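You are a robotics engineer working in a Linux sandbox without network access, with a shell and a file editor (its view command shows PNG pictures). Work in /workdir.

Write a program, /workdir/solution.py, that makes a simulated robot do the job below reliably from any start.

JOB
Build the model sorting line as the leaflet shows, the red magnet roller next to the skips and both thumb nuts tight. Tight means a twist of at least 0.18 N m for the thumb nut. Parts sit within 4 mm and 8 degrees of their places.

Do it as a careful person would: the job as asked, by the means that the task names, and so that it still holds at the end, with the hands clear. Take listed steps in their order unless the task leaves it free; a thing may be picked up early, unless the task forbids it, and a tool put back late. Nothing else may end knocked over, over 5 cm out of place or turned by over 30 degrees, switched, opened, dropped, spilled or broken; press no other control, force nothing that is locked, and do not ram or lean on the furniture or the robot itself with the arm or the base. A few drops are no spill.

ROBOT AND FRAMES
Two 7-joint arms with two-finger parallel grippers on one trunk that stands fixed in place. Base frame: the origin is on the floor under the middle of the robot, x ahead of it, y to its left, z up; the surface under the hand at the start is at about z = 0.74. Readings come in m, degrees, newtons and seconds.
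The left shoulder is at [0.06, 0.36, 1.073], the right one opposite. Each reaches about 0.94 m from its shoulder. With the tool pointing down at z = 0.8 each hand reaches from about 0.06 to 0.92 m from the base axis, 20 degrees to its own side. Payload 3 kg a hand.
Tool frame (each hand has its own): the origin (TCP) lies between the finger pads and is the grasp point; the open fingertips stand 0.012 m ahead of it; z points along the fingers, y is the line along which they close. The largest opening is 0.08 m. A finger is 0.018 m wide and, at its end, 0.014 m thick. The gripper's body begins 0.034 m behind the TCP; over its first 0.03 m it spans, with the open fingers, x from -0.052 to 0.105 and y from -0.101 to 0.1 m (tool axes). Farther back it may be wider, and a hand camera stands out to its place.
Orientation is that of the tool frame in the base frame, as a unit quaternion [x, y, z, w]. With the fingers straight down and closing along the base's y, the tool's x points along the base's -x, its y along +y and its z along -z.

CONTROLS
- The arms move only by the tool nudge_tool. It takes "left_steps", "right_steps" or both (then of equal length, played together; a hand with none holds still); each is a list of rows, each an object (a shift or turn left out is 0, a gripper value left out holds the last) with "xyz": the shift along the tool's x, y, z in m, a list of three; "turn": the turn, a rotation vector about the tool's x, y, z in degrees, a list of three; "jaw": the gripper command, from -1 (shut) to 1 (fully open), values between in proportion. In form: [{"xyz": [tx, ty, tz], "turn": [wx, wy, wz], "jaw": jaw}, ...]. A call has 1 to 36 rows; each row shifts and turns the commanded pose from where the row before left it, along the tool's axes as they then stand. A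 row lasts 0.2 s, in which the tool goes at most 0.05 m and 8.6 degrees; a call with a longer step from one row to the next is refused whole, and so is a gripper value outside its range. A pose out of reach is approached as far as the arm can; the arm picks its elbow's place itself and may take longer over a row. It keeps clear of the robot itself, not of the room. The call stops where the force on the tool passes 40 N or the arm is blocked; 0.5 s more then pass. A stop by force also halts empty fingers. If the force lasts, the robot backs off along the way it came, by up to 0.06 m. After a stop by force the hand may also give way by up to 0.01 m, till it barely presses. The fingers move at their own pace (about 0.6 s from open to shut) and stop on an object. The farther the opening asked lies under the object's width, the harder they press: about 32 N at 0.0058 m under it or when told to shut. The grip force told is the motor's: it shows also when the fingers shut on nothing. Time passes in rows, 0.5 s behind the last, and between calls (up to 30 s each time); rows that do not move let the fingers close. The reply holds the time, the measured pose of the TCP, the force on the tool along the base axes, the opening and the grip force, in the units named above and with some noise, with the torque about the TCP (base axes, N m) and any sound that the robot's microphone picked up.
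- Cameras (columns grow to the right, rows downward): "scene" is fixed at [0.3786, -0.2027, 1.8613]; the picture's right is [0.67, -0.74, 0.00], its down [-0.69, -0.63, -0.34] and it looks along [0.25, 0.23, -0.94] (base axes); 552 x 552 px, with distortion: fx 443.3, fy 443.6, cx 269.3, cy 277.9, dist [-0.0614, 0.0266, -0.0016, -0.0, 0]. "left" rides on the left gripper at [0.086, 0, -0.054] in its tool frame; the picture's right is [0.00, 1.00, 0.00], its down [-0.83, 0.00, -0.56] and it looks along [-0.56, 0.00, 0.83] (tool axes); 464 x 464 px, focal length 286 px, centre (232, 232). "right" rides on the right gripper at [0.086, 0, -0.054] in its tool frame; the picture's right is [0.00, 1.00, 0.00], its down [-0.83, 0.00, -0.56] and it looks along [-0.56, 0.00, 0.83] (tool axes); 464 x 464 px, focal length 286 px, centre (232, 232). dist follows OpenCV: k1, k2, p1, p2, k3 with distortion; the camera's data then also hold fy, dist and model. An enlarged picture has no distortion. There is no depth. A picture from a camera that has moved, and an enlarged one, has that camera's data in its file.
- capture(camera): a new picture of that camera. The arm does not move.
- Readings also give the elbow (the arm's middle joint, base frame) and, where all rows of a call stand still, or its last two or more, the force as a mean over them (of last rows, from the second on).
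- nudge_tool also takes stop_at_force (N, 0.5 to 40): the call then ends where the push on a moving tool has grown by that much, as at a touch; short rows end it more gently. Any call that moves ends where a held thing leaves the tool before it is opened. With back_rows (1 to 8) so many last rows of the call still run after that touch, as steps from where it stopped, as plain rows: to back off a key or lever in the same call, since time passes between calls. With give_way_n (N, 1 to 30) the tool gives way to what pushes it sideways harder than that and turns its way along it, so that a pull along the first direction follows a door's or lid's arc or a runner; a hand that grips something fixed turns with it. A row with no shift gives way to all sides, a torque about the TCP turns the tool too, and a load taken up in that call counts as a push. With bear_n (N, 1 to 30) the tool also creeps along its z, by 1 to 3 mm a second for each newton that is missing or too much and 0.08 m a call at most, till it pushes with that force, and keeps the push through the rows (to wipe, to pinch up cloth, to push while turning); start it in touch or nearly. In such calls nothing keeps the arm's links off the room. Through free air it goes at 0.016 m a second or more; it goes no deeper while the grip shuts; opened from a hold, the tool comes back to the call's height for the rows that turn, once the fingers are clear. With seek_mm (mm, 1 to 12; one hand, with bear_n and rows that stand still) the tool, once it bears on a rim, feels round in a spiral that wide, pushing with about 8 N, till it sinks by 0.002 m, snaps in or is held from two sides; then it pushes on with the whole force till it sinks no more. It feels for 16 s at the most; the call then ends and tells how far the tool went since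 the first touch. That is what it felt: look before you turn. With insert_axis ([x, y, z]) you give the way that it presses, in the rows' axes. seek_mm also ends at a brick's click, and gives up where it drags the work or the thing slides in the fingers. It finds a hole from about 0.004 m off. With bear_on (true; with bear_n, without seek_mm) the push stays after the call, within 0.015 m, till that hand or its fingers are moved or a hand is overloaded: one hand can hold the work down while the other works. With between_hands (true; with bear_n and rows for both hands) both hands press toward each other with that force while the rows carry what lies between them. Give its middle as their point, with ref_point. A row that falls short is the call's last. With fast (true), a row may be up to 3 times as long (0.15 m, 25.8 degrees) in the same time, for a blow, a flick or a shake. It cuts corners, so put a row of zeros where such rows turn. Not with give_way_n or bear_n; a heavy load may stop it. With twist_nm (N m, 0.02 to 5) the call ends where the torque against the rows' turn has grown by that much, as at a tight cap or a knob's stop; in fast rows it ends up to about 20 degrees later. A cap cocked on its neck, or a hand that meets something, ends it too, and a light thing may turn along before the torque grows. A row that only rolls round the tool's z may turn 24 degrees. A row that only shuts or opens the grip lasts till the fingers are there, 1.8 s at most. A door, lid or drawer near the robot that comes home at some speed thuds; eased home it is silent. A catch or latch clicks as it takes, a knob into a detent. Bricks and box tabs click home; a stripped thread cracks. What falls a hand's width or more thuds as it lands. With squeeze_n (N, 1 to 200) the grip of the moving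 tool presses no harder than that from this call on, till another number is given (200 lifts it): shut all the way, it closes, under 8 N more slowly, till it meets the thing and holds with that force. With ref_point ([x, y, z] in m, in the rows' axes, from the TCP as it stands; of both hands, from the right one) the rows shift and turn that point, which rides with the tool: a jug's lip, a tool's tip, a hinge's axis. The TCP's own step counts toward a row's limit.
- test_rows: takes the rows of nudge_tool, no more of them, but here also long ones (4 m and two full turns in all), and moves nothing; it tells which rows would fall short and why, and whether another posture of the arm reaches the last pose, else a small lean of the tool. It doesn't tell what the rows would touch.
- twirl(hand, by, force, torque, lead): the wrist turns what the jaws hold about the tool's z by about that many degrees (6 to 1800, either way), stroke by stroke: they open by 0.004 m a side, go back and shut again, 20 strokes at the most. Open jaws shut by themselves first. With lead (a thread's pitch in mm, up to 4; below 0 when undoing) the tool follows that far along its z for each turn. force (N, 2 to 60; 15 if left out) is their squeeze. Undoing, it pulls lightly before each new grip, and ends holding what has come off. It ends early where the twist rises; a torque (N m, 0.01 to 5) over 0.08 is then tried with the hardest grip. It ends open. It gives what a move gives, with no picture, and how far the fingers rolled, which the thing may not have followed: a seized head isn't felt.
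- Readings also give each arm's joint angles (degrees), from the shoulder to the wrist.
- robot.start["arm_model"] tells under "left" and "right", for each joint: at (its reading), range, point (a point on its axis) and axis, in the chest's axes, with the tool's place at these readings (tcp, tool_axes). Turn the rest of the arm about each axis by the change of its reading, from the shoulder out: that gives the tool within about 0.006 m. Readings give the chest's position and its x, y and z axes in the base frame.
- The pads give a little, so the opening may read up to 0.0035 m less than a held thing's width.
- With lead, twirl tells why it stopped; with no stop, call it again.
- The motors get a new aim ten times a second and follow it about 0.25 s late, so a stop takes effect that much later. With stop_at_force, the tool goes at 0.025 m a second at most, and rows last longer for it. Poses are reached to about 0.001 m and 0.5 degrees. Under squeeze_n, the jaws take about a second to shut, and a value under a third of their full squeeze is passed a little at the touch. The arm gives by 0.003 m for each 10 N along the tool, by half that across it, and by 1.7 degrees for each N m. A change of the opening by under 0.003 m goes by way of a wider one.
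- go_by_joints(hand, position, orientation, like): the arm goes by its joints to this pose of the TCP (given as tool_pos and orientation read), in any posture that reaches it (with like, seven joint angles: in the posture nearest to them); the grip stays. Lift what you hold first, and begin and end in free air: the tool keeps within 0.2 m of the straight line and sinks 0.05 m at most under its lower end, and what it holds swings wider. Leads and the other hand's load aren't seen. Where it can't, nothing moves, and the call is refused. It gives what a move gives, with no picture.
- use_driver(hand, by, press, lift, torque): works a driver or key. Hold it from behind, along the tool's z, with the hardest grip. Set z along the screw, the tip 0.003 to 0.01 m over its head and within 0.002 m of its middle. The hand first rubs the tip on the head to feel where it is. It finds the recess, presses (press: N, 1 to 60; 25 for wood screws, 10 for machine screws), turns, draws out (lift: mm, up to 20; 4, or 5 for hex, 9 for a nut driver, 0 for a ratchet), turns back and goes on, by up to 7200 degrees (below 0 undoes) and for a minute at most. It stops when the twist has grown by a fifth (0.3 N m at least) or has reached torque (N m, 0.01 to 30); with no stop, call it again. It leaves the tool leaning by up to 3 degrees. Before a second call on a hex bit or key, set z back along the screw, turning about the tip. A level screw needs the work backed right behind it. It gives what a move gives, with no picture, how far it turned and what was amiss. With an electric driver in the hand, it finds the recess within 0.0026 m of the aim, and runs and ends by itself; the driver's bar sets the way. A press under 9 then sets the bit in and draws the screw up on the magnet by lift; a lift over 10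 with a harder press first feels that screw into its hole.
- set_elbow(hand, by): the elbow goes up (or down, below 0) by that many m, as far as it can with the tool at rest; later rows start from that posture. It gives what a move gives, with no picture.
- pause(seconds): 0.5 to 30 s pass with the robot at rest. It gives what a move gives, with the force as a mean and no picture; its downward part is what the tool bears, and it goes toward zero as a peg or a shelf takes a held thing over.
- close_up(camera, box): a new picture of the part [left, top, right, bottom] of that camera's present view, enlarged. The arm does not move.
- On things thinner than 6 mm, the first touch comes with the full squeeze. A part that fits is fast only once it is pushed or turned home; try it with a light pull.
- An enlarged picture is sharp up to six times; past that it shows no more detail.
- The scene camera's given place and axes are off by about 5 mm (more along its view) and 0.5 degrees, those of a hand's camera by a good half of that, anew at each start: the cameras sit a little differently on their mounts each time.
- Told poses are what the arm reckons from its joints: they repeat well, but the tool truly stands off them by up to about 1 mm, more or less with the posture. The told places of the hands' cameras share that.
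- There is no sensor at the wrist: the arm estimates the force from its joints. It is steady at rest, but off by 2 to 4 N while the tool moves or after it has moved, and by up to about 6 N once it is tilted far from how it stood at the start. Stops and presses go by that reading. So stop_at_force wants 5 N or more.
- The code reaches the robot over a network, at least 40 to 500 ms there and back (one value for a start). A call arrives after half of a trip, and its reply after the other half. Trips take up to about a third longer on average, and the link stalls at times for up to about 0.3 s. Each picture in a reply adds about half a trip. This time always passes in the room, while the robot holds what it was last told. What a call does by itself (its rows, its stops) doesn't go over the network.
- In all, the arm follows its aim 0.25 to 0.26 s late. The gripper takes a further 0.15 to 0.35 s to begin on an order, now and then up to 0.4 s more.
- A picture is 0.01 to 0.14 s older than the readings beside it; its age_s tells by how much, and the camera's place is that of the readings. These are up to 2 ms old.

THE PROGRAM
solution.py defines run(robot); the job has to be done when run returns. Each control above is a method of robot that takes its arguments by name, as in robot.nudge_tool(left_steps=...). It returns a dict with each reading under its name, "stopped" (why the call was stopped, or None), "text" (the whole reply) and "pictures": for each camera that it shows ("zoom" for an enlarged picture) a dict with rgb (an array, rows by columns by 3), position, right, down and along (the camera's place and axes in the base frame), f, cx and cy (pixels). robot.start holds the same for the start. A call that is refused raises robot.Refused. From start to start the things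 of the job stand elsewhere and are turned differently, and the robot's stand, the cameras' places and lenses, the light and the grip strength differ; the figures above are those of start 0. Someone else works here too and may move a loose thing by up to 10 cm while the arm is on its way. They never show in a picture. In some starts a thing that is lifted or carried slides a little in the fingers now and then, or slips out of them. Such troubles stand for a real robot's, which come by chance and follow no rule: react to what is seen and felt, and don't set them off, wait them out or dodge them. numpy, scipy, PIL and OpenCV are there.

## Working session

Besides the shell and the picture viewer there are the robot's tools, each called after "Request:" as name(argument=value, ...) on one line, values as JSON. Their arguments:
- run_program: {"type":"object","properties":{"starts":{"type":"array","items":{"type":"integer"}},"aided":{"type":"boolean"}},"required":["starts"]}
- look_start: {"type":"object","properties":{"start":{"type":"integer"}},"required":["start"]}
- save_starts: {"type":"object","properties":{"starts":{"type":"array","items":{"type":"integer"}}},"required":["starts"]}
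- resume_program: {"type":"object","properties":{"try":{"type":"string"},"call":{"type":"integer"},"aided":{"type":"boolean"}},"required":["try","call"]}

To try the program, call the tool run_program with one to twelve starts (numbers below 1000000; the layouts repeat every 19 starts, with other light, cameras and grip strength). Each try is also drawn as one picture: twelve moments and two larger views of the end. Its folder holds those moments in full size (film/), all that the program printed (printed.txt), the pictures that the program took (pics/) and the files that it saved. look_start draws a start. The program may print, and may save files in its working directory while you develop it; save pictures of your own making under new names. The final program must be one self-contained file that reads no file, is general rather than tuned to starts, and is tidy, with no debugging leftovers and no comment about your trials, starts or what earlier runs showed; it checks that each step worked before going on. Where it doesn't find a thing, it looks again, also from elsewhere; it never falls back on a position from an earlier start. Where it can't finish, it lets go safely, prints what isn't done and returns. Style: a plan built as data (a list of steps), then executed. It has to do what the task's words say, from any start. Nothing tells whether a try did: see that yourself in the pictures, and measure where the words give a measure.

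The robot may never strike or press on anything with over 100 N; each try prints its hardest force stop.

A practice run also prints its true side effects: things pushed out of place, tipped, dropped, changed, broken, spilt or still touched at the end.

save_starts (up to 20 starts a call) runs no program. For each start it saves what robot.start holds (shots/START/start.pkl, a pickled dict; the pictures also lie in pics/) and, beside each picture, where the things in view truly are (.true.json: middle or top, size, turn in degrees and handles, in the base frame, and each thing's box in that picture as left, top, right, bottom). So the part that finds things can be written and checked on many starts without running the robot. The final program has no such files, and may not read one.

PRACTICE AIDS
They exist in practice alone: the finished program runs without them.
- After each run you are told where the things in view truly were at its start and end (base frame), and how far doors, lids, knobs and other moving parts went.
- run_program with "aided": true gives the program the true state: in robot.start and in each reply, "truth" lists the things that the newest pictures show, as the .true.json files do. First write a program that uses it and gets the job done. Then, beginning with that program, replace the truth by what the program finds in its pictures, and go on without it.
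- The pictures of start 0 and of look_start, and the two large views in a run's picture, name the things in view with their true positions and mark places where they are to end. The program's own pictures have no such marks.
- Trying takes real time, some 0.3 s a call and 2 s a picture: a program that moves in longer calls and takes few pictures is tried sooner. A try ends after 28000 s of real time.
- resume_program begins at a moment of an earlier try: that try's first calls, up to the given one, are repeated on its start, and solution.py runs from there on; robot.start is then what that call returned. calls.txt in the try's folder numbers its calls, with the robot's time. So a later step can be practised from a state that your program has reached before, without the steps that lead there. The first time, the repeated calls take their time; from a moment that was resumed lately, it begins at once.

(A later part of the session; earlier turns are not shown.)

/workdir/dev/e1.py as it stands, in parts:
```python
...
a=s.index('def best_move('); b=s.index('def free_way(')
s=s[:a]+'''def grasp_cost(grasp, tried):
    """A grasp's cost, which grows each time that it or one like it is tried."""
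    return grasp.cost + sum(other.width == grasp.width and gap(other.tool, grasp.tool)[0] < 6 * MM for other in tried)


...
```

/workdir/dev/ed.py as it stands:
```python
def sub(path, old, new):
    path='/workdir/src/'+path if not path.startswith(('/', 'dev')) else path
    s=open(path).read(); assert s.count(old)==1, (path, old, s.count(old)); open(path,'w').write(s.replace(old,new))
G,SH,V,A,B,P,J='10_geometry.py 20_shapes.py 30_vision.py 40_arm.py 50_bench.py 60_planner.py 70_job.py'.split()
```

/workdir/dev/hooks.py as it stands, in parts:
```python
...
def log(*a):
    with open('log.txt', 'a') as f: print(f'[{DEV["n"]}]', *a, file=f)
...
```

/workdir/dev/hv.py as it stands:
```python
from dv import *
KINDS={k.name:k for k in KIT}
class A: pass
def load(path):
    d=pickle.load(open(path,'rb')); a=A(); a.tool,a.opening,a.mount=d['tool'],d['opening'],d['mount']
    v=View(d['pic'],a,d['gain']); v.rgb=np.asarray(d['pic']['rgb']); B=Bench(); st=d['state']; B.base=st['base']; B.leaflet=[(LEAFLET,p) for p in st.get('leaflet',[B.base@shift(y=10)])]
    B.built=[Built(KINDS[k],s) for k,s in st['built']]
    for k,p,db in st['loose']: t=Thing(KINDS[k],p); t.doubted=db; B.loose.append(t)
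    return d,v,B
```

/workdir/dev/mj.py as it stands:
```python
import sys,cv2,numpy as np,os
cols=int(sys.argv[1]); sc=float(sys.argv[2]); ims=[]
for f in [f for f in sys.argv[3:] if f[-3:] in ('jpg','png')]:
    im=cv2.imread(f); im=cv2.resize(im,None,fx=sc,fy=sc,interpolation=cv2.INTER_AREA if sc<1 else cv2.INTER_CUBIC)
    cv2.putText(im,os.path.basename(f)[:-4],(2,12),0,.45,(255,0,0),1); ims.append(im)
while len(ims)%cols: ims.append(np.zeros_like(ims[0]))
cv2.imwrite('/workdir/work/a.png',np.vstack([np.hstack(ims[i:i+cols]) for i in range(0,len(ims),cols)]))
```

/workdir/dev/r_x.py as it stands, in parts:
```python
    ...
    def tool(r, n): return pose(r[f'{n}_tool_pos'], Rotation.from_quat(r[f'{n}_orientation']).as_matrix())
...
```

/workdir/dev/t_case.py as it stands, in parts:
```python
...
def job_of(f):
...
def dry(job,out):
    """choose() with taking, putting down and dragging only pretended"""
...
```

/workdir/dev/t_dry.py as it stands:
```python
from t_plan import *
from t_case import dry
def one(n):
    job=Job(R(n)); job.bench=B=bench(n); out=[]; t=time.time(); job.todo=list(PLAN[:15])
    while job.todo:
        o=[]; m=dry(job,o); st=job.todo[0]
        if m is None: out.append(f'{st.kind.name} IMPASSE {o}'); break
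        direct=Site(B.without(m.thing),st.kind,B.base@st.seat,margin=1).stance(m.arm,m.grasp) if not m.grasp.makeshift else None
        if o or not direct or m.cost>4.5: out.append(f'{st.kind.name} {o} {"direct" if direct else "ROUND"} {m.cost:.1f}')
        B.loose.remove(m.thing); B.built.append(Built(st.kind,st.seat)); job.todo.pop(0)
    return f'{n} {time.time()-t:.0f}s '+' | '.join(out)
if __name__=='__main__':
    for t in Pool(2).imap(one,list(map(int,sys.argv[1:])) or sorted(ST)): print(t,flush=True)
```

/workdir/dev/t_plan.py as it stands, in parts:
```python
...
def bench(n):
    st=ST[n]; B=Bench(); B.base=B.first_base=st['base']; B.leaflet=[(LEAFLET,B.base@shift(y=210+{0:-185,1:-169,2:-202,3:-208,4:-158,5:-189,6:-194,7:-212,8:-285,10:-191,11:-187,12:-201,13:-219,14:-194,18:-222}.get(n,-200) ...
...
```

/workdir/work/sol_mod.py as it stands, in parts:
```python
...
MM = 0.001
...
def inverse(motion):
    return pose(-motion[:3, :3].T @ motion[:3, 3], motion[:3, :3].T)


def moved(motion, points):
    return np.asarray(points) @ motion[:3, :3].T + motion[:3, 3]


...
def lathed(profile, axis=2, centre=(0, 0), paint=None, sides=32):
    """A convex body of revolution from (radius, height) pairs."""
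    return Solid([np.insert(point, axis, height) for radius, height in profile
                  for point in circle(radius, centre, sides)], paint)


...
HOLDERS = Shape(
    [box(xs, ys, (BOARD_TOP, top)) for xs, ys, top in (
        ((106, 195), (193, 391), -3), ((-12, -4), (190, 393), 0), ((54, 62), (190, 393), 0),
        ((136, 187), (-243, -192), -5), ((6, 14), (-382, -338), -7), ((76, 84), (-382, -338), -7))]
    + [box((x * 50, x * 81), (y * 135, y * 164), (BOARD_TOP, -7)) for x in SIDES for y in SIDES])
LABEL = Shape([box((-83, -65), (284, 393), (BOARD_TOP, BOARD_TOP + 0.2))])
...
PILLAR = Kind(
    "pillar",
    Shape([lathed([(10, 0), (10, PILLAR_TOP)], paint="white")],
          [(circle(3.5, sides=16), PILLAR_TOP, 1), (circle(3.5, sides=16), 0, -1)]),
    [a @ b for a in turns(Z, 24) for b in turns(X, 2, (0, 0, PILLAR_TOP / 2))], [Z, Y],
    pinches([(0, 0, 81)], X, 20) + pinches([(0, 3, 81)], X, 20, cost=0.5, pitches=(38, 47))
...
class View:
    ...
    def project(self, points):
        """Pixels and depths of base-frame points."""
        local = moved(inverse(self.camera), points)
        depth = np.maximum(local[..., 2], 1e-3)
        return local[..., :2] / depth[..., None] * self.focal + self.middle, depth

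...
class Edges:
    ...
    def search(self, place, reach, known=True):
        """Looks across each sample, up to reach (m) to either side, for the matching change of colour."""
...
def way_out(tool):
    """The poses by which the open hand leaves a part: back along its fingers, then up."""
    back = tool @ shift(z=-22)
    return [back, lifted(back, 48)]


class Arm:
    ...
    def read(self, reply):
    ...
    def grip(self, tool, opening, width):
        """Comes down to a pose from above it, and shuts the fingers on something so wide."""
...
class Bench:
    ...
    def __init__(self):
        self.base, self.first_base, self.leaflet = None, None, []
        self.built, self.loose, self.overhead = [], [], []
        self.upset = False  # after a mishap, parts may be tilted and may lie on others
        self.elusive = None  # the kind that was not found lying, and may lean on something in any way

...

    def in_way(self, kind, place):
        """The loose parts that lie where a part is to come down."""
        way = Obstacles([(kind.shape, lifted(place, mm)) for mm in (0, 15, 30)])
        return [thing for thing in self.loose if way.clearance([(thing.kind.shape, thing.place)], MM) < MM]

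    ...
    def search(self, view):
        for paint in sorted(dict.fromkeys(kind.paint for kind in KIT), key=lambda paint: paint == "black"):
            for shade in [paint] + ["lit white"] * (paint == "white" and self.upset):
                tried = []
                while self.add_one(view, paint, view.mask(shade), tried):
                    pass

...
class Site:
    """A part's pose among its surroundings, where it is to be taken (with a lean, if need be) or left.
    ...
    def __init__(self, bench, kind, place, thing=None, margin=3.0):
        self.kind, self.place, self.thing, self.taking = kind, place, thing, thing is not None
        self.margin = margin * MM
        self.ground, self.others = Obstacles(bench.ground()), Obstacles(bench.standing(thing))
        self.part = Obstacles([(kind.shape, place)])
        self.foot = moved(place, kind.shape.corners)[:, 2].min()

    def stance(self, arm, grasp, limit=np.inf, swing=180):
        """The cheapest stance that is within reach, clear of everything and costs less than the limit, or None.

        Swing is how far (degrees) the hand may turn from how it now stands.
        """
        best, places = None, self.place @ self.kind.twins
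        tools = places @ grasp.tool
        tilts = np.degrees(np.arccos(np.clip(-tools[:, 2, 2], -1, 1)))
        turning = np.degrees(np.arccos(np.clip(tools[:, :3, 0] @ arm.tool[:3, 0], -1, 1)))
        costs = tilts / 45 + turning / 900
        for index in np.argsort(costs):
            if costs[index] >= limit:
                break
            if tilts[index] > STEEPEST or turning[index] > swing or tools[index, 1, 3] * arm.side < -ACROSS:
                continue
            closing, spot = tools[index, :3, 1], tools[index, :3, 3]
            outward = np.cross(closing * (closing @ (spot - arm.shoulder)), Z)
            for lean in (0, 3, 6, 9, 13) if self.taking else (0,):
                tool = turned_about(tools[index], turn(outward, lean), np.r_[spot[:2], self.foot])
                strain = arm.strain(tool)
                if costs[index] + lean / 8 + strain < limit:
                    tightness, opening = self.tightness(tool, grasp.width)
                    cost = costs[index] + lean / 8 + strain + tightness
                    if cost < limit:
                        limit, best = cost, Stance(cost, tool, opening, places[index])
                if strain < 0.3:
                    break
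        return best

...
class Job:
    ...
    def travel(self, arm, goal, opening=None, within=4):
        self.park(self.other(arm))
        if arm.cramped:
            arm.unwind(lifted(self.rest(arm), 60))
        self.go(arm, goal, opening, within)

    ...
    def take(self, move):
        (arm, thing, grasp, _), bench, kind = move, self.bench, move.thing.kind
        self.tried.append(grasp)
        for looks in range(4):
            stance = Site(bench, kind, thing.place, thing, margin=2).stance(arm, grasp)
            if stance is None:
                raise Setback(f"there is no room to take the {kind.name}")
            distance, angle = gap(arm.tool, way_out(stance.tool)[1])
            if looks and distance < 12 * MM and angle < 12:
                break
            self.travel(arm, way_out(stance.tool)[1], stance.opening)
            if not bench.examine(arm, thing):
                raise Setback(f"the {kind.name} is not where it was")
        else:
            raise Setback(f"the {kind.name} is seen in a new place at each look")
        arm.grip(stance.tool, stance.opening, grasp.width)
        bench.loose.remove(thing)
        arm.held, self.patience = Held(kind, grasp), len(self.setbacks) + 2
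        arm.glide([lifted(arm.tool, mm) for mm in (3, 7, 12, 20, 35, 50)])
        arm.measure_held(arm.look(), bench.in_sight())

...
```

Request:
run_program(starts=[133,134,136,137])

```text
start 133: the program ran to its end; ended at 581 s after 268 calls; force stops 0; side effects: none; picture: runs/034_start133/film.png
truly, at the start (base frame, m): side frame middle [0.722, 0.325, 0.779], turned -90.0 degrees; pillar middle [0.765, -0.26, 0.79], turned -90.0 degrees; green skip middle [0.68, -0.193, 0.768], turned 91.0 degrees; side frame middle [0.778, 0.325, 0.779], turned -90.0 degrees; pillar middle [0.765, -0.32, 0.79], turned -90.0 degrees; yellow skip middle [0.647, -0.358, 0.768], turned -176.0 degrees; roller middle [0.625, 0.405, 0.762], turned -90.0 degrees; roller middle [0.625, 0.325, 0.762], turned -90.0 degrees; roller middle [0.625, 0.285, 0.762], turned -90.0 degrees; roller middle [0.625, 0.245, 0.762], turned -90.0 degrees; magnet roller middle [0.625, 0.365, 0.762], turned -90.0 degrees; feed chute middle [0.758, 0.041, 0.798], turned 164.0 degrees; camera bridge middle [0.824, -0.392, 0.756], turned 5.0 degrees; thumb nut middle [0.574, -0.193, 0.756], turned 26.0 degrees; thumb nut middle [0.5, -0.279, 0.749], turned 27.0 degrees; sorting line base middle [0.6, 0.033, 0.809], turned -90.0 degrees
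truly, at the end (base frame, m): side frame middle [0.722, 0.325, 0.779], turned -90.0 degrees; pillar middle [0.717, -0.272, 0.757], turned -76.0 degrees; green skip middle [0.568, -0.092, 0.774], turned 90.0 degrees; side frame middle [0.778, 0.325, 0.779], turned -90.0 degrees; pillar middle [0.657, 0.058, 0.806], turned -38.0 degrees; yellow skip middle [0.635, -0.093, 0.774], turned -90.0 degrees; roller middle [0.625, 0.405, 0.762], turned -90.0 degrees; roller middle [0.625, 0.325, 0.762], turned -90.0 degrees; roller middle [0.625, 0.285, 0.762], turned -90.0 degrees; roller middle [0.625, 0.245, 0.762], turned -90.0 degrees; magnet roller middle [0.625, 0.365, 0.762], turned -90.0 degrees; feed chute middle [0.601, 0.16, 0.804], turned -90.0 degrees; camera bridge middle [0.824, -0.392, 0.756], turned 5.0 degrees; thumb nut middle [0.574, -0.193, 0.756], turned 26.0 degrees; thumb nut middle [0.5, -0.279, 0.749], turned 27.0 degrees; orange t-shirt middle [0.604, 0.607, 0.77], its own corners (two of the hem, then the upper outer ends) [[0.636, 0.618, 0.748], [0.61, 0.625, 0.741], [0.545, 0.693, 0.741], [0.631, 0.507, 0.742]], the middle of its top edge [0.56, 0.59, 0.742], 22% lying open
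Setback: the pillar slipped out of the fingers
Setback: there is no room to take the pillar
Setback: the right arm does not reach its pose
Setback: the fingers met something on their way down
Setback: the fingers met something on their way down
Setback: the fingers met something on their way down
Setback: the fingers met something on their way down
Setback: the fingers met something on their way down
Setback: the fingers met something on their way down
Setback: the fingers met something on their way down
Setback: the fingers met something on their way down
Setback: the fingers met something on their way down
Setback: the fingers met something on their way down
Setback: the fingers met something on their way down
Setback: the fingers met something on their way down
Stopped: the fingers met something on their way down
Not done: fit the pillar over the near stud
Not done: fit the camera bridge on the pillars
Not done: fit the thumb nut on the far stud
Not done: fit the thumb nut on the near stud
Not done: tighten the thumb nut on the far stud
Not done: tighten the thumb nut on the near stud

start 134: the program ran to its end; ended at 932 s after 313 calls; force stops 0; side effects: none; picture: runs/034_start134/film.png
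truly, at the start (base frame, m): side frame middle [0.722, 0.375, 0.779], turned -90.0 degrees; pillar middle [0.765, -0.21, 0.79], turned -90.0 degrees; green skip middle [0.68, -0.135, 0.768], turned -90.0 degrees; side frame middle [0.778, 0.375, 0.779], turned -90.0 degrees; pillar middle [0.765, -0.27, 0.79], turned -90.0 degrees; yellow skip middle [0.68, -0.21, 0.768], turned -90.0 degrees; roller middle [0.625, 0.454, 0.762], turned -90.0 degrees; roller middle [0.625, 0.374, 0.762], turned -90.0 degrees; roller middle [0.625, 0.334, 0.762], turned -90.0 degrees; roller middle [0.625, 0.294, 0.762], turned -90.0 degrees; magnet roller middle [0.625, 0.414, 0.762], turned -90.0 degrees; feed chute middle [0.602, -0.136, 0.798], turned 70.0 degrees; camera bridge middle [0.832, -0.294, 0.755], turned -173.0 degrees; thumb nut middle [0.513, -0.178, 0.756], turned -88.0 degrees; thumb nut middle [0.61, -0.237, 0.756], turned 32.0 degrees; red napkin middle [0.634, -0.45, 0.752], its own corners [[0.665, -0.477, 0.741], [0.621, -0.524, 0.761], [0.582, -0.486, 0.752], [0.709, -0.37, 0.741]], 33% lying open
truly, at the end (base frame, m): side frame middle [0.722, 0.375, 0.779], turned -90.0 degrees; pillar middle [0.655, 0.108, 0.806], turned -59.0 degrees; green skip middle [0.566, -0.044, 0.774], turned 90.0 degrees; side frame middle [0.778, 0.375, 0.779], turned -90.0 degrees; pillar middle [0.543, 0.107, 0.806], turned -152.0 degrees; yellow skip middle [0.632, -0.043, 0.774], turned 90.0 degrees; roller middle [0.625, 0.454, 0.762], turned -90.0 degrees; roller middle [0.625, 0.374, 0.762], turned -90.0 degrees; roller middle [0.625, 0.334, 0.762], turned -90.0 degrees; roller middle [0.625, 0.294, 0.762], turned -90.0 degrees; magnet roller middle [0.625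, 0.414, 0.762], turned -90.0 degrees; feed chute middle [0.599, 0.209, 0.804], turned -90.0 degrees; camera bridge middle [0.599, 0.107, 0.859], turned 90.0 degrees; thumb nut middle [0.655, 0.107, 0.865], turned -133.0 degrees; thumb nut middle [0.543, 0.107, 0.865], turned -4.0 degrees; orange t-shirt middle [0.604, 0.657, 0.77], its own corners (two of the hem, then the upper outer ends) [[0.636, 0.668, 0.748], [0.61, 0.675, 0.741], [0.546, 0.743, 0.741], [0.631, 0.557, 0.742]], the middle of its top edge [0.56, 0.64, 0.742], 22% lying open
Setback: the pillar slipped out of the fingers
Setback: handed over on purpose

start 136: the program ran to its end; ended at 831 s after 304 calls; force stops 0; side effects: none; picture: runs/034_start136/film.png
truly, at the start (base frame, m): side frame middle [0.722, 0.325, 0.779], turned -90.0 degrees; pillar middle [0.765, -0.26, 0.79], turned -90.0 degrees; green skip middle [0.721, -0.109, 0.768], turned -155.0 degrees; side frame middle [0.778, 0.325, 0.779], turned -90.0 degrees; pillar middle [0.765, -0.32, 0.79], turned -90.0 degrees; yellow skip middle [0.662, -0.206, 0.768], turned 50.0 degrees; roller middle [0.625, 0.404, 0.762], turned -90.0 degrees; roller middle [0.625, 0.324, 0.762], turned -90.0 degrees; roller middle [0.625, 0.284, 0.762], turned -90.0 degrees; roller middle [0.625, 0.244, 0.762], turned -90.0 degrees; magnet roller middle [0.625, 0.364, 0.762], turned -90.0 degrees; feed chute middle [0.761, -0.387, 0.79], turned -98.0 degrees; camera bridge middle [0.496, -0.203, 0.757], turned 150.0 degrees; thumb nut middle [0.6, -0.185, 0.756], turned -90.0 degrees; thumb nut middle [0.6, -0.255, 0.756], turned -90.0 degrees; sorting line base middle [0.6, 0.033, 0.809], turned -90.0 degrees
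truly, at the end (base frame, m): side frame middle [0.722, 0.325, 0.779], turned -90.0 degrees; pillar middle [0.655, 0.057, 0.806], turned -75.0 degrees; green skip middle [0.566, -0.093, 0.774], turned -90.0 degrees; side frame middle [0.778, 0.325, 0.779], turned -90.0 degrees; pillar middle [0.543, 0.057, 0.806], turned -68.0 degrees; yellow skip middle [0.631, -0.094, 0.774], turned 90.0 degrees; roller middle [0.625, 0.404, 0.762], turned -90.0 degrees; roller middle [0.625, 0.324, 0.762], turned -90.0 degrees; roller middle [0.625, 0.284, 0.762], turned -90.0 degrees; roller middle [0.625, 0.244, 0.762], turned -90.0 degrees; magnet roller middle [0.625, 0.364, 0.762], turned -90.0 degrees; feed chute middle [0.599, 0.159, 0.804], turned -90.0 degrees; camera bridge middle [0.599, 0.057, 0.859], turned 90.0 degrees; thumb nut middle [0.543, 0.057, 0.865], turned -95.0 degrees; thumb nut middle [0.655, 0.057, 0.865], turned -133.0 degrees; orange t-shirt middle [0.604, 0.607, 0.77], its own corners (two of the hem, then the upper outer ends) [[0.636, 0.618, 0.748], [0.61, 0.625, 0.741], [0.546, 0.693, 0.741], [0.631, 0.507, 0.742]], the middle of its top edge [0.56, 0.59, 0.742], 22% lying open
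Setback: the green skip slipped out of the fingers
Setback: the pillar slipped out of the fingers
Setback: the pillar slipped out of the fingers

start 137: the program ran to its end; ended at 824 s after 296 calls; force stops 0; side effects: none; picture: runs/034_start137/film.png
truly, at the start (base frame, m): side frame middle [0.772, 0.275, 0.779], turned -90.0 degrees; pillar middle [0.815, -0.31, 0.79], turned -90.0 degrees; green skip middle [0.73, -0.235, 0.768], turned -90.0 degrees; side frame middle [0.828, 0.275, 0.779], turned -90.0 degrees; pillar middle [0.815, -0.37, 0.79], turned -90.0 degrees; yellow skip middle [0.75, -0.328, 0.768], turned -95.0 degrees; roller middle [0.675, 0.355, 0.762], turned -90.0 degrees; roller middle [0.675, 0.275, 0.762], turned -90.0 degrees; roller middle [0.675, 0.235, 0.762], turned -90.0 degrees; roller middle [0.675, 0.195, 0.762], turned -90.0 degrees; magnet roller middle [0.675, 0.315, 0.762], turned -90.0 degrees; feed chute middle [0.83, -0.12, 0.798], turned -78.0 degrees; camera bridge middle [0.593, -0.336, 0.763], turned 13.0 degrees; thumb nut middle [0.65, -0.235, 0.756], turned -90.0 degrees; thumb nut middle [0.65, -0.305, 0.756], turned -90.0 degrees; orange t-shirt middle [0.654, 0.557, 0.77], its own corners (two of the hem, then the upper outer ends) [[0.686, 0.568, 0.748], [0.66, 0.575, 0.741], [0.596, 0.643, 0.741], [0.681, 0.457, 0.742]], the middle of its top edge [0.61, 0.54, 0.742], 22% lying open
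truly, at the end (base frame, m): side frame middle [0.772, 0.275, 0.779], turned -90.0 degrees; pillar middle [0.595, 0.008, 0.806], turned -68.0 degrees; green skip middle [0.618, -0.143, 0.774], turned -90.0 degrees; side frame middle [0.828, 0.275, 0.779], turned -90.0 degrees; pillar middle [0.706, 0.008, 0.806], turned 111.0 degrees; yellow skip middle [0.684, -0.142, 0.774], turned -89.0 degrees; roller middle [0.675, 0.354, 0.762], turned -90.0 degrees; roller middle [0.675, 0.274, 0.762], turned -90.0 degrees; roller middle [0.675, 0.234, 0.762], turned -90.0 degrees; roller middle [0.675, 0.194, 0.762], turned -90.0 degrees; magnet roller middle [0.675, 0.314, 0.762], turned -90.0 degrees; feed chute middle [0.65, 0.109, 0.804], turned -90.0 degrees; camera bridge middle [0.65, 0.008, 0.859], turned -90.0 degrees; thumb nut middle [0.594, 0.007, 0.865], turned -154.0 degrees; thumb nut middle [0.706, 0.008, 0.865], turned -134.0 degrees; orange t-shirt middle [0.654, 0.557, 0.77], its own corners (two of the hem, then the upper outer ends) [[0.686, 0.568, 0.748], [0.66, 0.575, 0.741], [0.596, 0.643, 0.741], [0.681, 0.457, 0.742]], the middle of its top edge [0.61, 0.54, 0.742], 22% lying open
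Setback: the green skip is not where it was
Setback: there is no room to take the green skip
Setback: handed over on purpose
```

```bash
cd /workdir; grep -n -B8 -A50 "pillar slipped" runs/034_start133/log.txt | cut -c1-230 | head -80; ls runs/034_start133/dbg/*.jpg | tail -24
```

```text
34-[101] base [ 0.68 -0.04  0.4   0.07 -0.06  0.1 ] support 0.67
35-[103]   move 1 calls off [0.61 0.03 0.15] [ 0.02 -0.36  0.08]
36-[104]   glide off [0.11 0.03 1.45] [-0.14  0.13  0.16] dF [-0.3  0.6  3.7] 
37-[109] sight feed chute off [-0.28  0.67  0.41] 0.1 support 0.97
38-[109] TAKE right pillar [ 163.56 -293.03   27.31] grasp [ 0.  0. 81.] x [0. 1. 0.] z [ 0.  0. -1.] cost 0.3 cpu 39 real 280 sim 178.6
39-[113] examine pillar off [ 0.29 -0.34 -0.27] 0.1 support 1.0
40-[116]   glide off [ 0.23 -0.41 -0.5 ] [-0.1  -0.11  0.22] dF [-1.1  0.1  0.1] 
41-[117]   shut moved [0. 0. 0. 0. 0. 0.] F [-1.6  1.1 -1.3] opening 0.0182
42:[118] SETBACK the pillar slipped out of the fingers
43-[122] scan right 1.7s 3 pics +pillar [ 117.44 -304.33   -0.39] tilt 96
44-[122] TAKE right pillar [ 163.62 -352.93   27.38] grasp [ 0.  0. 81.] x [0. 1. 0.] z [ 0.  0. -1.] cost 1.2 cpu 42 real 319 sim 202.8
45-[125] examine pillar off [-0.25 -0.39  0.02] 0.1 support 0.99
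46-[128]   glide off [-0.49  0.59 -0.06] [0.16 0.04 0.39] dF [-1.3  0.7  0.2] 
47-[129]   shut moved [-0.1   0.01 -0.1   0.    0.    0.  ] F [-1.6  0.2 -0.1] opening 0.0193
48-[132] held pillar change(tool) [-0.46  0.01 -0.56  0.32  0.29  0.09] support 0.81 opening 0.0193
49-[135] held pillar change(tool) [ 0.77 -0.08  0.34 -0.01 -0.69 -0.16] support 0.95 opening 0.0193
50-[136] base [-0.14  0.15 -0.32  0.05  0.02  0.07] support 0.98
51-[138]   move 1 calls off [0.21 0.22 0.08] [-0.41  0.11  0.01]
52-[139]   glide off [-0.12 -0.34 -0.12] [0.1  0.01 0.01] dF [-0.2 -2.4 -0.5] 
53-[140]   glide off [ 0.25 -0.08 87.98] [ 0.24 -0.07  0.01] dF [0.7 1.7 1.9] stopped in row 4 
54-[141]   press {} [  0.   -0.4 -20.9] [-0.4  0.6 -1.1] 
55-[142]   press {'seek_mm': 3} [ -2.2  -2.8 -72.2] [-1.1  1.3 -1.3]  it sank and bears again, or is held fro
56-[143]   glide off [-0.82 -2.26  2.38] [ 0.04 -0.24 -0.46] dF [-1.5 -0.4 -0.1] stopped in row 4 
57-[148] sight pillar off [ 1.45 -1.07  1.3 ] 0.2 support 0.93
58-[148] TAKE right pillar [ 118.39 -304.46    0.39] grasp [ 0.    2.93 79.73] x [ 0.    0.68 -0.73] z [ 0.   -0.73 -0.68] cost 3.7 cpu 45 real 414 sim 257.3
59-[149]   cramped right [11.9, 31.5, -8.9, 112.7, -131.1, 3.5, -62.3] [ 0.67 -0.28  0.83] [ 0.63 -0.06 -0.78]
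60-[151] examine pillar off [-1.01 -0.88 -5.31] 5.2 support 1.0
61-[151] SETBACK there is no room to take the pillar
62-[151] TAKE right pillar [ 117.38 -305.34   -3.91] grasp [ 0.    5.93 79.73] x [ 0.    0.68 -0.73] z [ 0.   -0.73 -0.68] cost 7.3 cpu 49 real 427 sim 266.4
63-[151] UNWIND right [11.9, 31.5, -8.9, 112.7, -131.1, 3.5, -62.3] [ 0.67 -0.28  0.83]
64-[153]   unwound [-6.7, -27.3, -17.4, 145.4, -9.0, 61.1, -73.0] [-0. -0.  0.] 0.0401
65-[156] examine pillar off [ 0.11 -0.07 -1.7 ] 1.2 support 1.0
66-[159] SETBACK the right arm does not reach its pose
67-[159] TAKE right pillar [ 117.49 -305.41   -4.8 ] grasp [ 0.    5.93 79.73] x [ 0.    0.68 -0.73] z [ 0.   -0.73 -0.68] cost 9.0 cpu 52 real 448 sim 290.9
68-[159] UNWIND right [-0.4, 40.1, 6.5, 131.0, -2.5, -33.1, -190.1] [ 0.67 -0.28  0.8 ]
69-[161]   unwound [-7.0, -27.3, -17.1, 145.6, -8.9, 60.9, -72.9] [-0.  0. -0.] 0.0251
70-[162]   cramped right [121.8, -57.8, -120.7, 120.7, -134.3, 26.4, -96.8] [ 0.67 -0.28  0.83] [ 0.67  0.13 -0.73]
71-[164] examine pillar off [-0.24  0.4  -0.9 ] 0.3 support 1.0
72-[167]   glide off [-5.19 -0.81  6.95] [ 0.22 -0.16  0.17] dF [-0.3 -0.8  2.6] stopped in row 5 
73-[168] SETBACK the fingers met something on their way down
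74-[168] TAKE right pillar [ 117.25 -305.01   -5.  ] grasp [ 0.    5.93 79.73] x [ 0.    0.68 -0.73] z [ 0.   -0.73 -0.68] cost 10.4 cpu 55 real 472 sim 316.2
75-[168] UNWIND right [121.7, -58.1, -120.6, 120.9, -134.9, 27.4, -96.7] [ 0.67 -0.28  0.83]
76-[170]   unwound [-6.5, -27.1, -17.5, 145.3, -9.1, 61.2, -72.6] [0. 0. 0.] 0.0251
77-[171]   cramped right [121.3, -58.4, -120.4, 120.8, -135.9, 26.6, -96.1] [ 0.67 -0.28  0.83] [ 0.67  0.14 -0.73]
78-[173] examine pillar off [-0.22  0.16 -0.98] 0.1 support 1.0
79-[176]   glide off [-5.26 -0.7   6.78] [0.08 0.14 0.16] dF [0.5 0.5 3.2] stopped in row 4 
80-[177] SETBACK the fingers met something on their way down
81-[177] TAKE right pillar [ 117.03 -304.85   -4.96] grasp [ 0.    5.93 79.73] x [ 0.    0.68 -0.73] z [ 0.   -0.73 -0.68] cost 11.3 cpu 58 real 495 sim 339.7
82-[177] UNWIND right [121.4, -58.3, -120.4, 121.0, -134.9, 27.1, -96.6] [ 0.67 -0.28  0.83]
83-[179]   unwound [-6.5, -27.4, -17.6, 145.6, -9.1, 60.8, -72.6] [ 0.  0. -0.] 0.0272
84-[180]   cramped right [121.4, -58.5, -120.4, 120.8, -135.4, 26.8, -96.7] [ 0.67 -0.28  0.83] [ 0.67  0.13 -0.73]
85-[182] examine pillar off [ 0.39 -0.44 -1.07] 0.2 support 1.0
86-[185]   glide off [-5.33 -1.45  7.04] [0.05 0.23 0.16] dF [ 1.9 -0.2  0.6] stopped in row 4 
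87-[186] SETBACK the fingers met something on their way down
88-[186] TAKE right pillar [ 117.42 -305.29   -4.89] grasp [ 0.    5.93 79.73] x [ 0.    0.68 -0.73] z [ 0.   -0.73 -0.68] cost 12.4 cpu 61 real 519 sim 363.1
89-[186] UNWIND right [121.0, -59.0, -120.1, 121.1, -136.6, 27.6, -96.2] [ 0.67 -0.28  0.83]
90-[188]   unwound [-6.6, -27.3, -17.5, 145.5, -9.0, 61.0, -72.8] [0. 0. 0.] 0.0252
91-[189]   cramped right [121.6, -58.2, -120.8, 120.7, -135.5, 26.5, -96.4] [ 0.67 -0.28  0.83] [ 0.67  0.13 -0.73]
92-[191] examine pillar off [-0.34 -0.06 -0.9 ] 0.2 support 1.0
runs/034_start133/dbg/042_113_examine.jpg
runs/034_start133/dbg/043_121_reject.jpg
runs/034_start133/dbg/044_122_found.jpg
runs/034_start133/dbg/045_122_scan.jpg
runs/034_start133/dbg/046_125_examine.jpg
runs/034_start133/dbg/047_132_held.jpg
runs/034_start133/dbg/048_135_held.jpg
runs/034_start133/dbg/049_136_base.jpg
runs/034_start133/dbg/050_136_base.jpg
runs/034_start133/dbg/051_148_sight.jpg
runs/034_start133/dbg/052_151_examine.jpg
runs/034_start133/dbg/053_156_examine.jpg
runs/034_start133/dbg/054_164_examine.jpg
runs/034_start133/dbg/055_173_examine.jpg
runs/034_start133/dbg/056_182_examine.jpg
runs/034_start133/dbg/057_191_examine.jpg
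runs/034_start133/dbg/058_200_examine.jpg
runs/034_start133/dbg/059_209_examine.jpg
runs/034_start133/dbg/060_218_examine.jpg
runs/034_start133/dbg/061_227_examine.jpg
runs/034_start133/dbg/062_236_examine.jpg
runs/034_start133/dbg/063_245_examine.jpg
runs/034_start133/dbg/064_254_examine.jpg
runs/034_start133/dbg/065_263_examine.jpg
```

```bash
cd /workdir; D=runs/034_start133/dbg; python3 dev/mj.py 3 1.0 $D/045_122_scan.jpg $D/044_122_found.jpg $D/052_151_examine.jpg $D/055_173_examine.jpg $D/065_263_examine.jpg runs/034_start133/pics/$(ls runs/034_start133/pics | grep right.png | tail -1); ls runs/034_start133/film
```

```text
00_0s.png
01_26s.png
02_51s.png
03_73s.png
04_97s.png
05_132s.png
06_185s.png
07_232s.png
08_301s.png
09_379s.png
10_474s.png
11_581s.png
```

View /workdir/work/a.png

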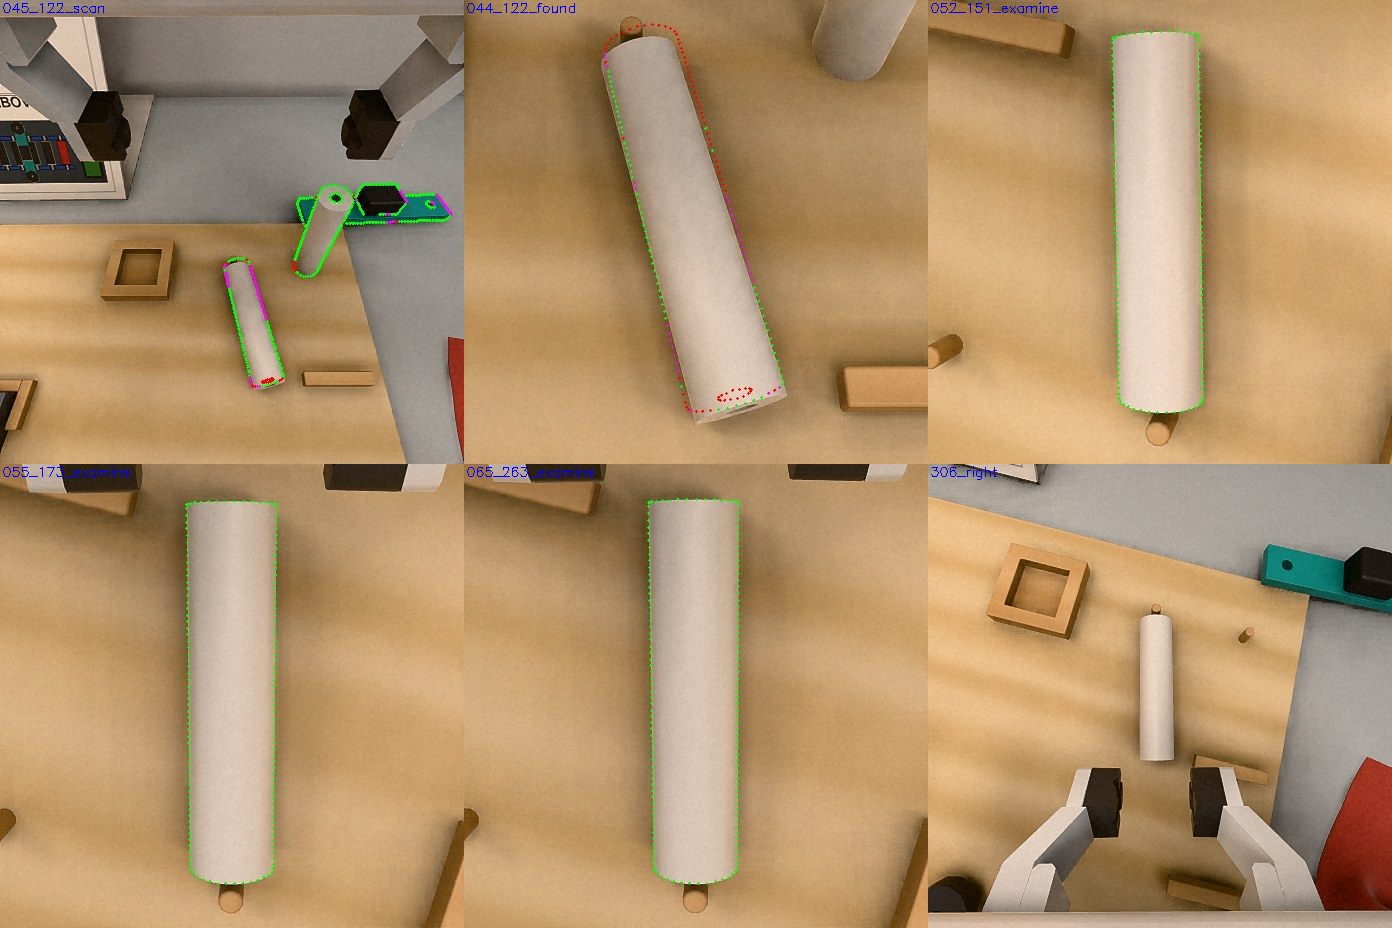

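```bash
cd /workdir; export OMP_NUM_THREADS=1; for k in "side frame" "black roller" "red magnet roller" "yellow skip" "green skip" "feed chute" "pillar" "camera bridge" "thumb nut"; do t=0; s=0; for d in runs/0{1[5-9],2[0-9],33,34}_start*; do [ -f $d/log.txt ] || continue; grep -q "FORCED DROP" $d/log.txt && continue; t=$((t+$(grep -c "TAKE.*$k" $d/log.txt))); s=$((s+$(grep -c "SETBACK the $k slipped" $d/log.txt))); done; echo "$k $s / $t"; done
grep -B5 "pillar slipped" runs/034_start13[46]/log.txt | cut -c1-220
cd dev; python3 - <<'E'
from hv import *
ims=[]
for f in ('045_122_scan','012_27_scan'):
  for g in glob.glob(f'/workdir/runs/034_start133/dbg/{f}.pkl')[:1]:
    d,v,B=load(g); sc=3
    im=cv2.resize(v.rgb[:,:,::-1],None,fx=sc,fy=sc,interpolation=cv2.INTER_CUBIC)
    pegs=[lathed([(3,-15),(3,5)],centre=(165,y),sides=8) for y in (-293,-353)]
    for s in HOLDERS.solids+pegs:
        for a,b,*_ in s.edges:
            p,dd=v.project(moved(B.base,np.array([a,b])))
            if dd.min()>0.02 and abs(p).max()<2000: cv2.line(im,*[tuple(np.round((q+.5)*sc-.5).astype(int).tolist()) for q in p],(255,0,0),1)
    ims.append(im[::-1,::-1])
cv2.imwrite('/workdir/work/a.png',ims[0][450:1392,200:])
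E
```

```text
side frame 1 / 26
black roller 0 / 48
red magnet roller 0 / 13
yellow skip 0 / 24
green skip 2 / 30
feed chute 2 / 26
pillar 13 / 85
camera bridge 0 / 21
thumb nut 1 / 45
runs/034_start134/log.txt-[107] TAKE right pillar [ 164.83 -351.54   27.62] grasp [ 0.  0. 81.] x [0. 1. 0.] z [ 0.  0. -1.] cost 0.3 cpu 35 real 297 sim 195.6
runs/034_start134/log.txt-[111] examine pillar off [ 0.12 -0.53 -0.56] 0.3 support 1.0
runs/034_start134/log.txt-[114]   glide off [ 0.18 -0.74  0.01] [-0.02 -0.08  0.16] dF [-1.   0.3  1.2] 
runs/034_start134/log.txt-[115]   shut moved [ 0.06 -0.19 -0.1  -0.38  0.17  0.  ] F [-1.6 -0.5  0.4] opening 0.0184
runs/034_start134/log.txt-[118] held pillar change(tool) [-0.74 -0.11  1.52 -0.24  0.23  0.17] support 0.99 opening 0.0184
runs/034_start134/log.txt:[119] SETBACK the pillar slipped out of the fingers
--
runs/034_start136/log.txt-[126]   glide off [ 0.23 -0.52  0.1 ] [ 0.11 -0.09 -0.02] dF [-0.5 -1.2 -1.7] 
runs/034_start136/log.txt-[127]   shut moved [0. 0. 0. 0. 0. 0.] F [ 4.2 -2.4  0.5] opening 0.0191
runs/034_start136/log.txt-[130] held pillar change(tool) [-0.6   0.05  1.22 -0.11  1.63  0.02] support 0.96 opening 0.0191
runs/034_start136/log.txt-[130] >> hand_over {}
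runs/034_start136/log.txt-[131]   reply nudge_tool {} | stopped in row 15 (right hand): the held thing left the tool; the commanded pose is now the measured one | right joints allow a turn about the tool's z of: [120.0, 
runs/034_start136/log.txt:[131] SETBACK the pillar slipped out of the fingers
--
runs/034_start136/log.txt-[160] sight pillar off [-0.14 -0.83  1.14] 0.2 support 0.94
runs/034_start136/log.txt-[160] TAKE right pillar [  87.79 -246.59   -5.21] grasp [0.   6.63 3.31] x [ 0.   -0.42 -0.91] z [ 0.   -0.91  0.42] cost 2.0 cpu 50 real 408 sim 240.1
runs/034_start136/log.txt-[163] examine pillar off [-1.02  3.16 -1.1 ] 0.8 support 0.96
runs/034_start136/log.txt-[166]   glide off [ 0.01 -0.63 -0.14] [0.24 0.1  0.35] dF [1.1 1.  0.2] 
runs/034_start136/log.txt-[167]   shut moved [-0.13  0.02  0.06  0.    0.    0.  ] F [2.7 0.5 0.5] opening 0.0175
runs/034_start136/log.txt:[168] SETBACK the pillar slipped out of the fingers
```

View /workdir/work/a.png

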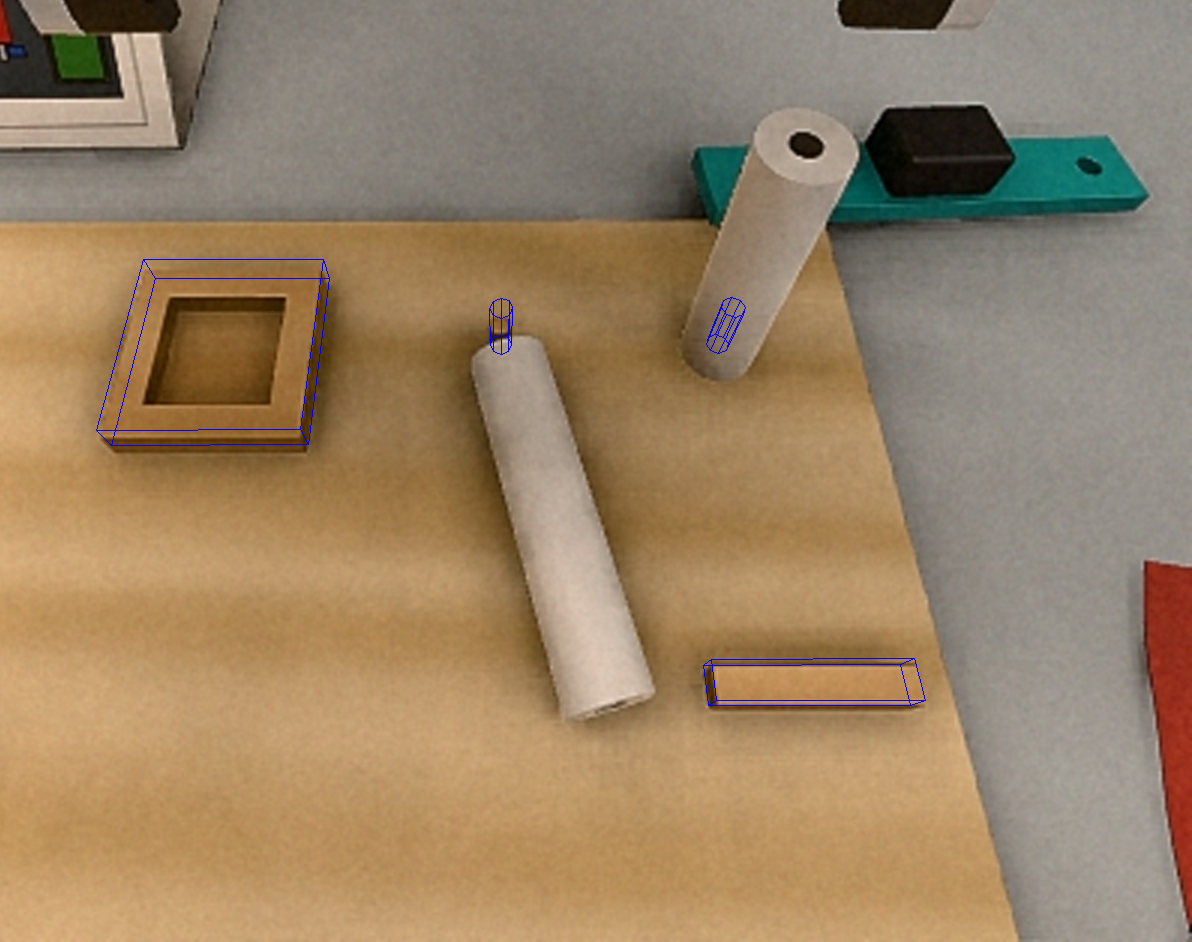

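```bash
cd /workdir; python3 - <<'E'
import glob,re
for f in sorted(glob.glob('runs/0[123]*_start*/log.txt')):
    L=open(f).read().splitlines()
    for i,l in enumerate(L):
        if 'slipped' in l and 'SETBACK' in l and not any('FORCED' in x or 'FORCE STOP' in x for x in L[i-4:i]):
            j=max(k for k in range(i) if 'TAKE' in L[k])
            op=[re.search(r'opening ([\d.]+)',x).group(1) for x in L[j:i] if 'opening' in x and re.search(r'opening ([\d.]+)',x)]
            ch=[x[x.index('['+'',6):x.index(']',x.index('change'))+1] for x in L[j:i] if 'change(tool)' in x]
            print(f[5:-8], l[:45], '|', L[j].split('grasp')[1].split('cost')[0][:62], op[:1], ch[-1:], int(l[1:l.index(']')])-int(L[j][1:L[j].index(']')]))
E
```

```text
025_start57 [69] SETBACK the side frame slipped out of th |  [ 0. 18. 48.] x [ 0. -1.  0.] z [ 0.  0. -1.]  [] [] 7
025_start63 [287] SETBACK the pillar slipped out of the f |  [ 0.  0. 81.] x [0. 1. 0.] z [ 0.  0. -1.]  ['0.0191'] ['[-0.09 -0.17  1.16 -0.12  0.05  0.13]'] 11
025_start64 [271] SETBACK the pillar slipped out of the f |  [ 0.  0. 81.] x [0. 1. 0.] z [ 0.  0. -1.]  ['0.0191'] ['[-0.06  0.01 -0.41  0.17 -0.16  0.16]'] 12
025_start64 [382] SETBACK the thumb nut slipped out of th |  [ 0.   0.  16.5] x [-0.97 -0.26  0.  ] z [ 0.  0. -1.]  ['0.0292'] ['[-0.83  0.04 -0.09  0.22  0.03  0.05]'] 11
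029_start102 [66] SETBACK the side frame slipped out of th |  [ 0. 18. 48.] x [ 0. -1.  0.] z [ 0.  0. -1.]  ['0.0078'] ['[ 0.56  0.1   0.06  0.16 -0.88  0.06]'] 9
029_start109 [69] SETBACK the side frame slipped out of th |  [ 0. 18. 48.] x [ 0. -1.  0.] z [ 0.  0. -1.]  ['0.0073'] ['[-1.67 -0.   11.54  0.72 -0.79 -0.01]'] 9
029_start109 [769] SETBACK the thumb nut slipped out of th |  [ 0.   0.  16.5] x [-0.97 -0.26  0.  ] z [ 0.  0. -1.]  ['0.0281'] ['[-0.37 -0.04  1.4  -0.33  0.1  -0.18]'] 12
029_start111 [48] SETBACK the side frame slipped out of th |  [ 0. 18. 48.] x [ 0. -1.  0.] z [ 0.  0. -1.]  [] [] 8
029_start95 [71] SETBACK the side frame slipped out of th |  [ 0. 18. 48.] x [ 0. -1.  0.] z [ 0.  0. -1.]  ['0.0078'] ['[ 0.07  0.01  1.46 -0.14 -1.02 -0.13]'] 10
030_start117 [332] SETBACK the pillar slipped out of the f |  [ 0.  0. 81.] x [0. 1. 0.] z [ 0.  0. -1.]  ['0.0189'] ['[ 0.28  0.04  0.83  0.25 -0.18 -0.24]'] 11
031_start129 [264] SETBACK the feed chute slipped out of t |  [ 0.    1.17 78.91] x [ 0.   -0.98 -0.21] z [-0.    0.21 -0.9 ['0.0495'] ['[ 0.53 -0.    0.84 -0.08  0.25  0.13]'] 11
033_start133 [98] SETBACK the feed chute slipped out of th |  [ 0.  2. 79.] x [0. 1. 0.] z [ 0.  0. -1.]  ['0.0497'] ['[-0.81 -0.    0.27  0.13  0.19 -0.11]'] 12
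033_start135 [184] SETBACK the pillar slipped out of the f |  [ 0.  0. 81.] x [0. 1. 0.] z [ 0.  0. -1.]  ['0.0193'] ['[-0.59 -0.06  0.36 -0.35 -0.57  0.11]'] 14
033_start136 [70] SETBACK the green skip slipped out of th |  [ 0.  0. 36.] x [-1.  0.  0.] z [ 0.  0. -1.]  ['0.0433'] [] 8
033_start137 [182] SETBACK the pillar slipped out of the f |  [ 0.  0. 81.] x [0. 1. 0.] z [ 0.  0. -1.]  ['0.0192'] ['[-0.42 -0.02  1.62 -0.26 -0.24 -0.37]'] 15
033_start137 [196] SETBACK the pillar slipped out of the f |  [ 0.  0. 81.] x [0. 1. 0.] z [ 0.  0. -1.]  ['0.0185'] ['[-0.02 -0.04  0.99 -0.05 -0.26 -0.28]'] 11
033_start138 [145] SETBACK the pillar slipped out of the f |  [-0.    2.46 80.15] x [ 0.   -0.79  0.62] z [ 0.   -0.62 -0.7 ['0.0195'] ['[-0.08  0.02 -0.08  0.32  0.06  0.02]'] 41
033_start139 [93] SETBACK the feed chute slipped out of th |  [ 0.  2. 79.] x [ 0. -1.  0.] z [ 0.  0. -1.]  ['0.0496'] ['[-0.89  0.01 24.4  -0.17 -0.26  0.17]'] 11
034_start133 [118] SETBACK the pillar slipped out of the f |  [ 0.  0. 81.] x [0. 1. 0.] z [ 0.  0. -1.]  ['0.0182'] [] 9
034_start134 [119] SETBACK the pillar slipped out of the f |  [ 0.  0. 81.] x [0. 1. 0.] z [ 0.  0. -1.]  ['0.0184'] ['[-0.74 -0.11  1.52 -0.24  0.23  0.17]'] 12
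034_start136 [73] SETBACK the green skip slipped out of th |  [ 0.  0. 36.] x [-1.  0.  0.] z [ 0.  0. -1.]  ['0.0433'] ['[-0.44  0.04  1.66  0.31  0.24  0.26]'] 11
034_start136 [131] SETBACK the pillar slipped out of the f |  [ 0.    5.46 80.15] x [ 0.    0.79 -0.62] z [ 0.   -0.62 -0.7 ['0.0191'] ['[-0.6   0.05  1.22 -0.11  1.63  0.02]'] 11
034_start136 [168] SETBACK the pillar slipped out of the f |  [0.   6.63 3.31] x [ 0.   -0.42 -0.91] z [ 0.   -0.91  0.42]  ['0.0175'] [] 8
```

```bash
cd /workdir; export OMP_NUM_THREADS=1 OPENBLAS_NUM_THREADS=1; python3 - <<'E'
import sys; sys.path.insert(0,'dev')
from ed import *
sub(SH,'''        ((136, 187), (-243, -192), -5), ((6, 14), (-382, -338), -7), ((76, 84), (-382, -338), -7))]
''','''        ((134, 187), (-244, -191), -5), ((5, 15), (-383, -336), -7), ((75, 85), (-383, -336), -7),
        ((162, 168), (-296, -290), 5), ((162, 168), (-356, -350), 5))]
''')
sub(B,'''        self.built, self.loose, self.overhead = [], [], []
''','''        self.built, self.loose, self.overhead = [], [], []
        self.snags = []  # the tool poses at which a part was to be taken and could not be
''')
sub(B,'''    def in_way(self, kind, place):''','''    @contextlib.contextmanager
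    def venture(self, tool):
        """Remembers a tool pose as a snag if the attempt to get there ends in a setback."""
        try:
            yield
        except Setback:
            self.snags.append(tool)
            raise

    def in_way(self, kind, place):''')
sub(P,'''        self.margin = margin * MM
''','''        self.margin, self.snags = margin * MM, bench.snags if self.taking else []
''')
sub(P,'''        costs = tilts / 45 + turning / 900
''','''        snagged = sum((np.linalg.norm(tools[:, :3, 3] - snag[:3, 3], axis=1) < 10 * MM)
                      & (abs(tools[:, :3, 1] @ snag[:3, 1]) > 0.9) for snag in self.snags)
        costs = tilts / 45 + turning / 900 + np.where(snagged < 2, 2 * snagged, np.inf)
''')
sub(J,'''            self.travel(arm, way_out(stance.tool)[1], stance.opening)
''','''            with bench.venture(stance.tool):
                self.travel(arm, way_out(stance.tool)[1], stance.opening)
''')
sub(J,'''        arm.grip(stance.tool, stance.opening, grasp.width)
        bench.loose.remove(thing)''','''        with bench.venture(stance.tool):
            arm.grip(stance.tool, stance.opening, grasp.width)
        bench.loose.remove(thing)''')
E
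cd dev; python3 - <<'E'
from t_case import *
f='/workdir/runs/034_start133/dbg/055_173_examine.pkl'
job,B=job_of(f); job.todo=[s for s in job.todo if s.kind is PILLAR]
for k in range(5):
    out=[]; m=dry(job,out)
    if not m: print(out,None); break
    st=Site(B,PILLAR,m.thing.place,m.thing,margin=2).stance(m.arm,m.grasp)
    print(out,m.arm.name,m.grasp.tool[:3,3]*1e3,m.grasp.makeshift,round(m.cost,1),moved(inverse(B.base),st.tool[:3,3])*1e3,st.tool[:3,2],st.opening)
    B.snags.append(st.tool); job.tried.append(m.grasp)
E
NOM=1 python3 t_dry.py
```

```text
[] right [0. 7. 5.] True 0.5 [ 153.579 -295.709    2.   ] [-0. -0. -1.] 0.04
[] right [ 0.  4. 35.] True 0.5 [ 124.516 -303.148   -0.997] [-0. -0. -1.] 0.04
[] right [ 0.  4. 35.] True 1.5 [ 109.984 -306.867   -0.995] [-0. -0. -1.] 0.04
[] right [ 0.  4. 12.] True 2.5 [ 146.798 -297.447   -0.999] [-0. -0. -1.] 0.04
[] right [ 0.  4. 35.] True 4.5 [ 124.516 -303.148   -0.997] [-0. -0. -1.] 0.04
0 10s 
1 10s 
2 14s feed chute ['take pillar'] direct 5.0
3 10s 
4 14s 
5 13s 
6 13s 
7 12s 
8 15s 
9 12s feed chute [] ROUND 2.6
10 10s feed chute [] direct 5.6
11 11s 
12 7s camera bridge [] direct 5.1
13 13s 
14 10s 
15 7s 
16 8s 
17 12s 
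18 16s yellow skip ['take pillar'] direct 1.1
```

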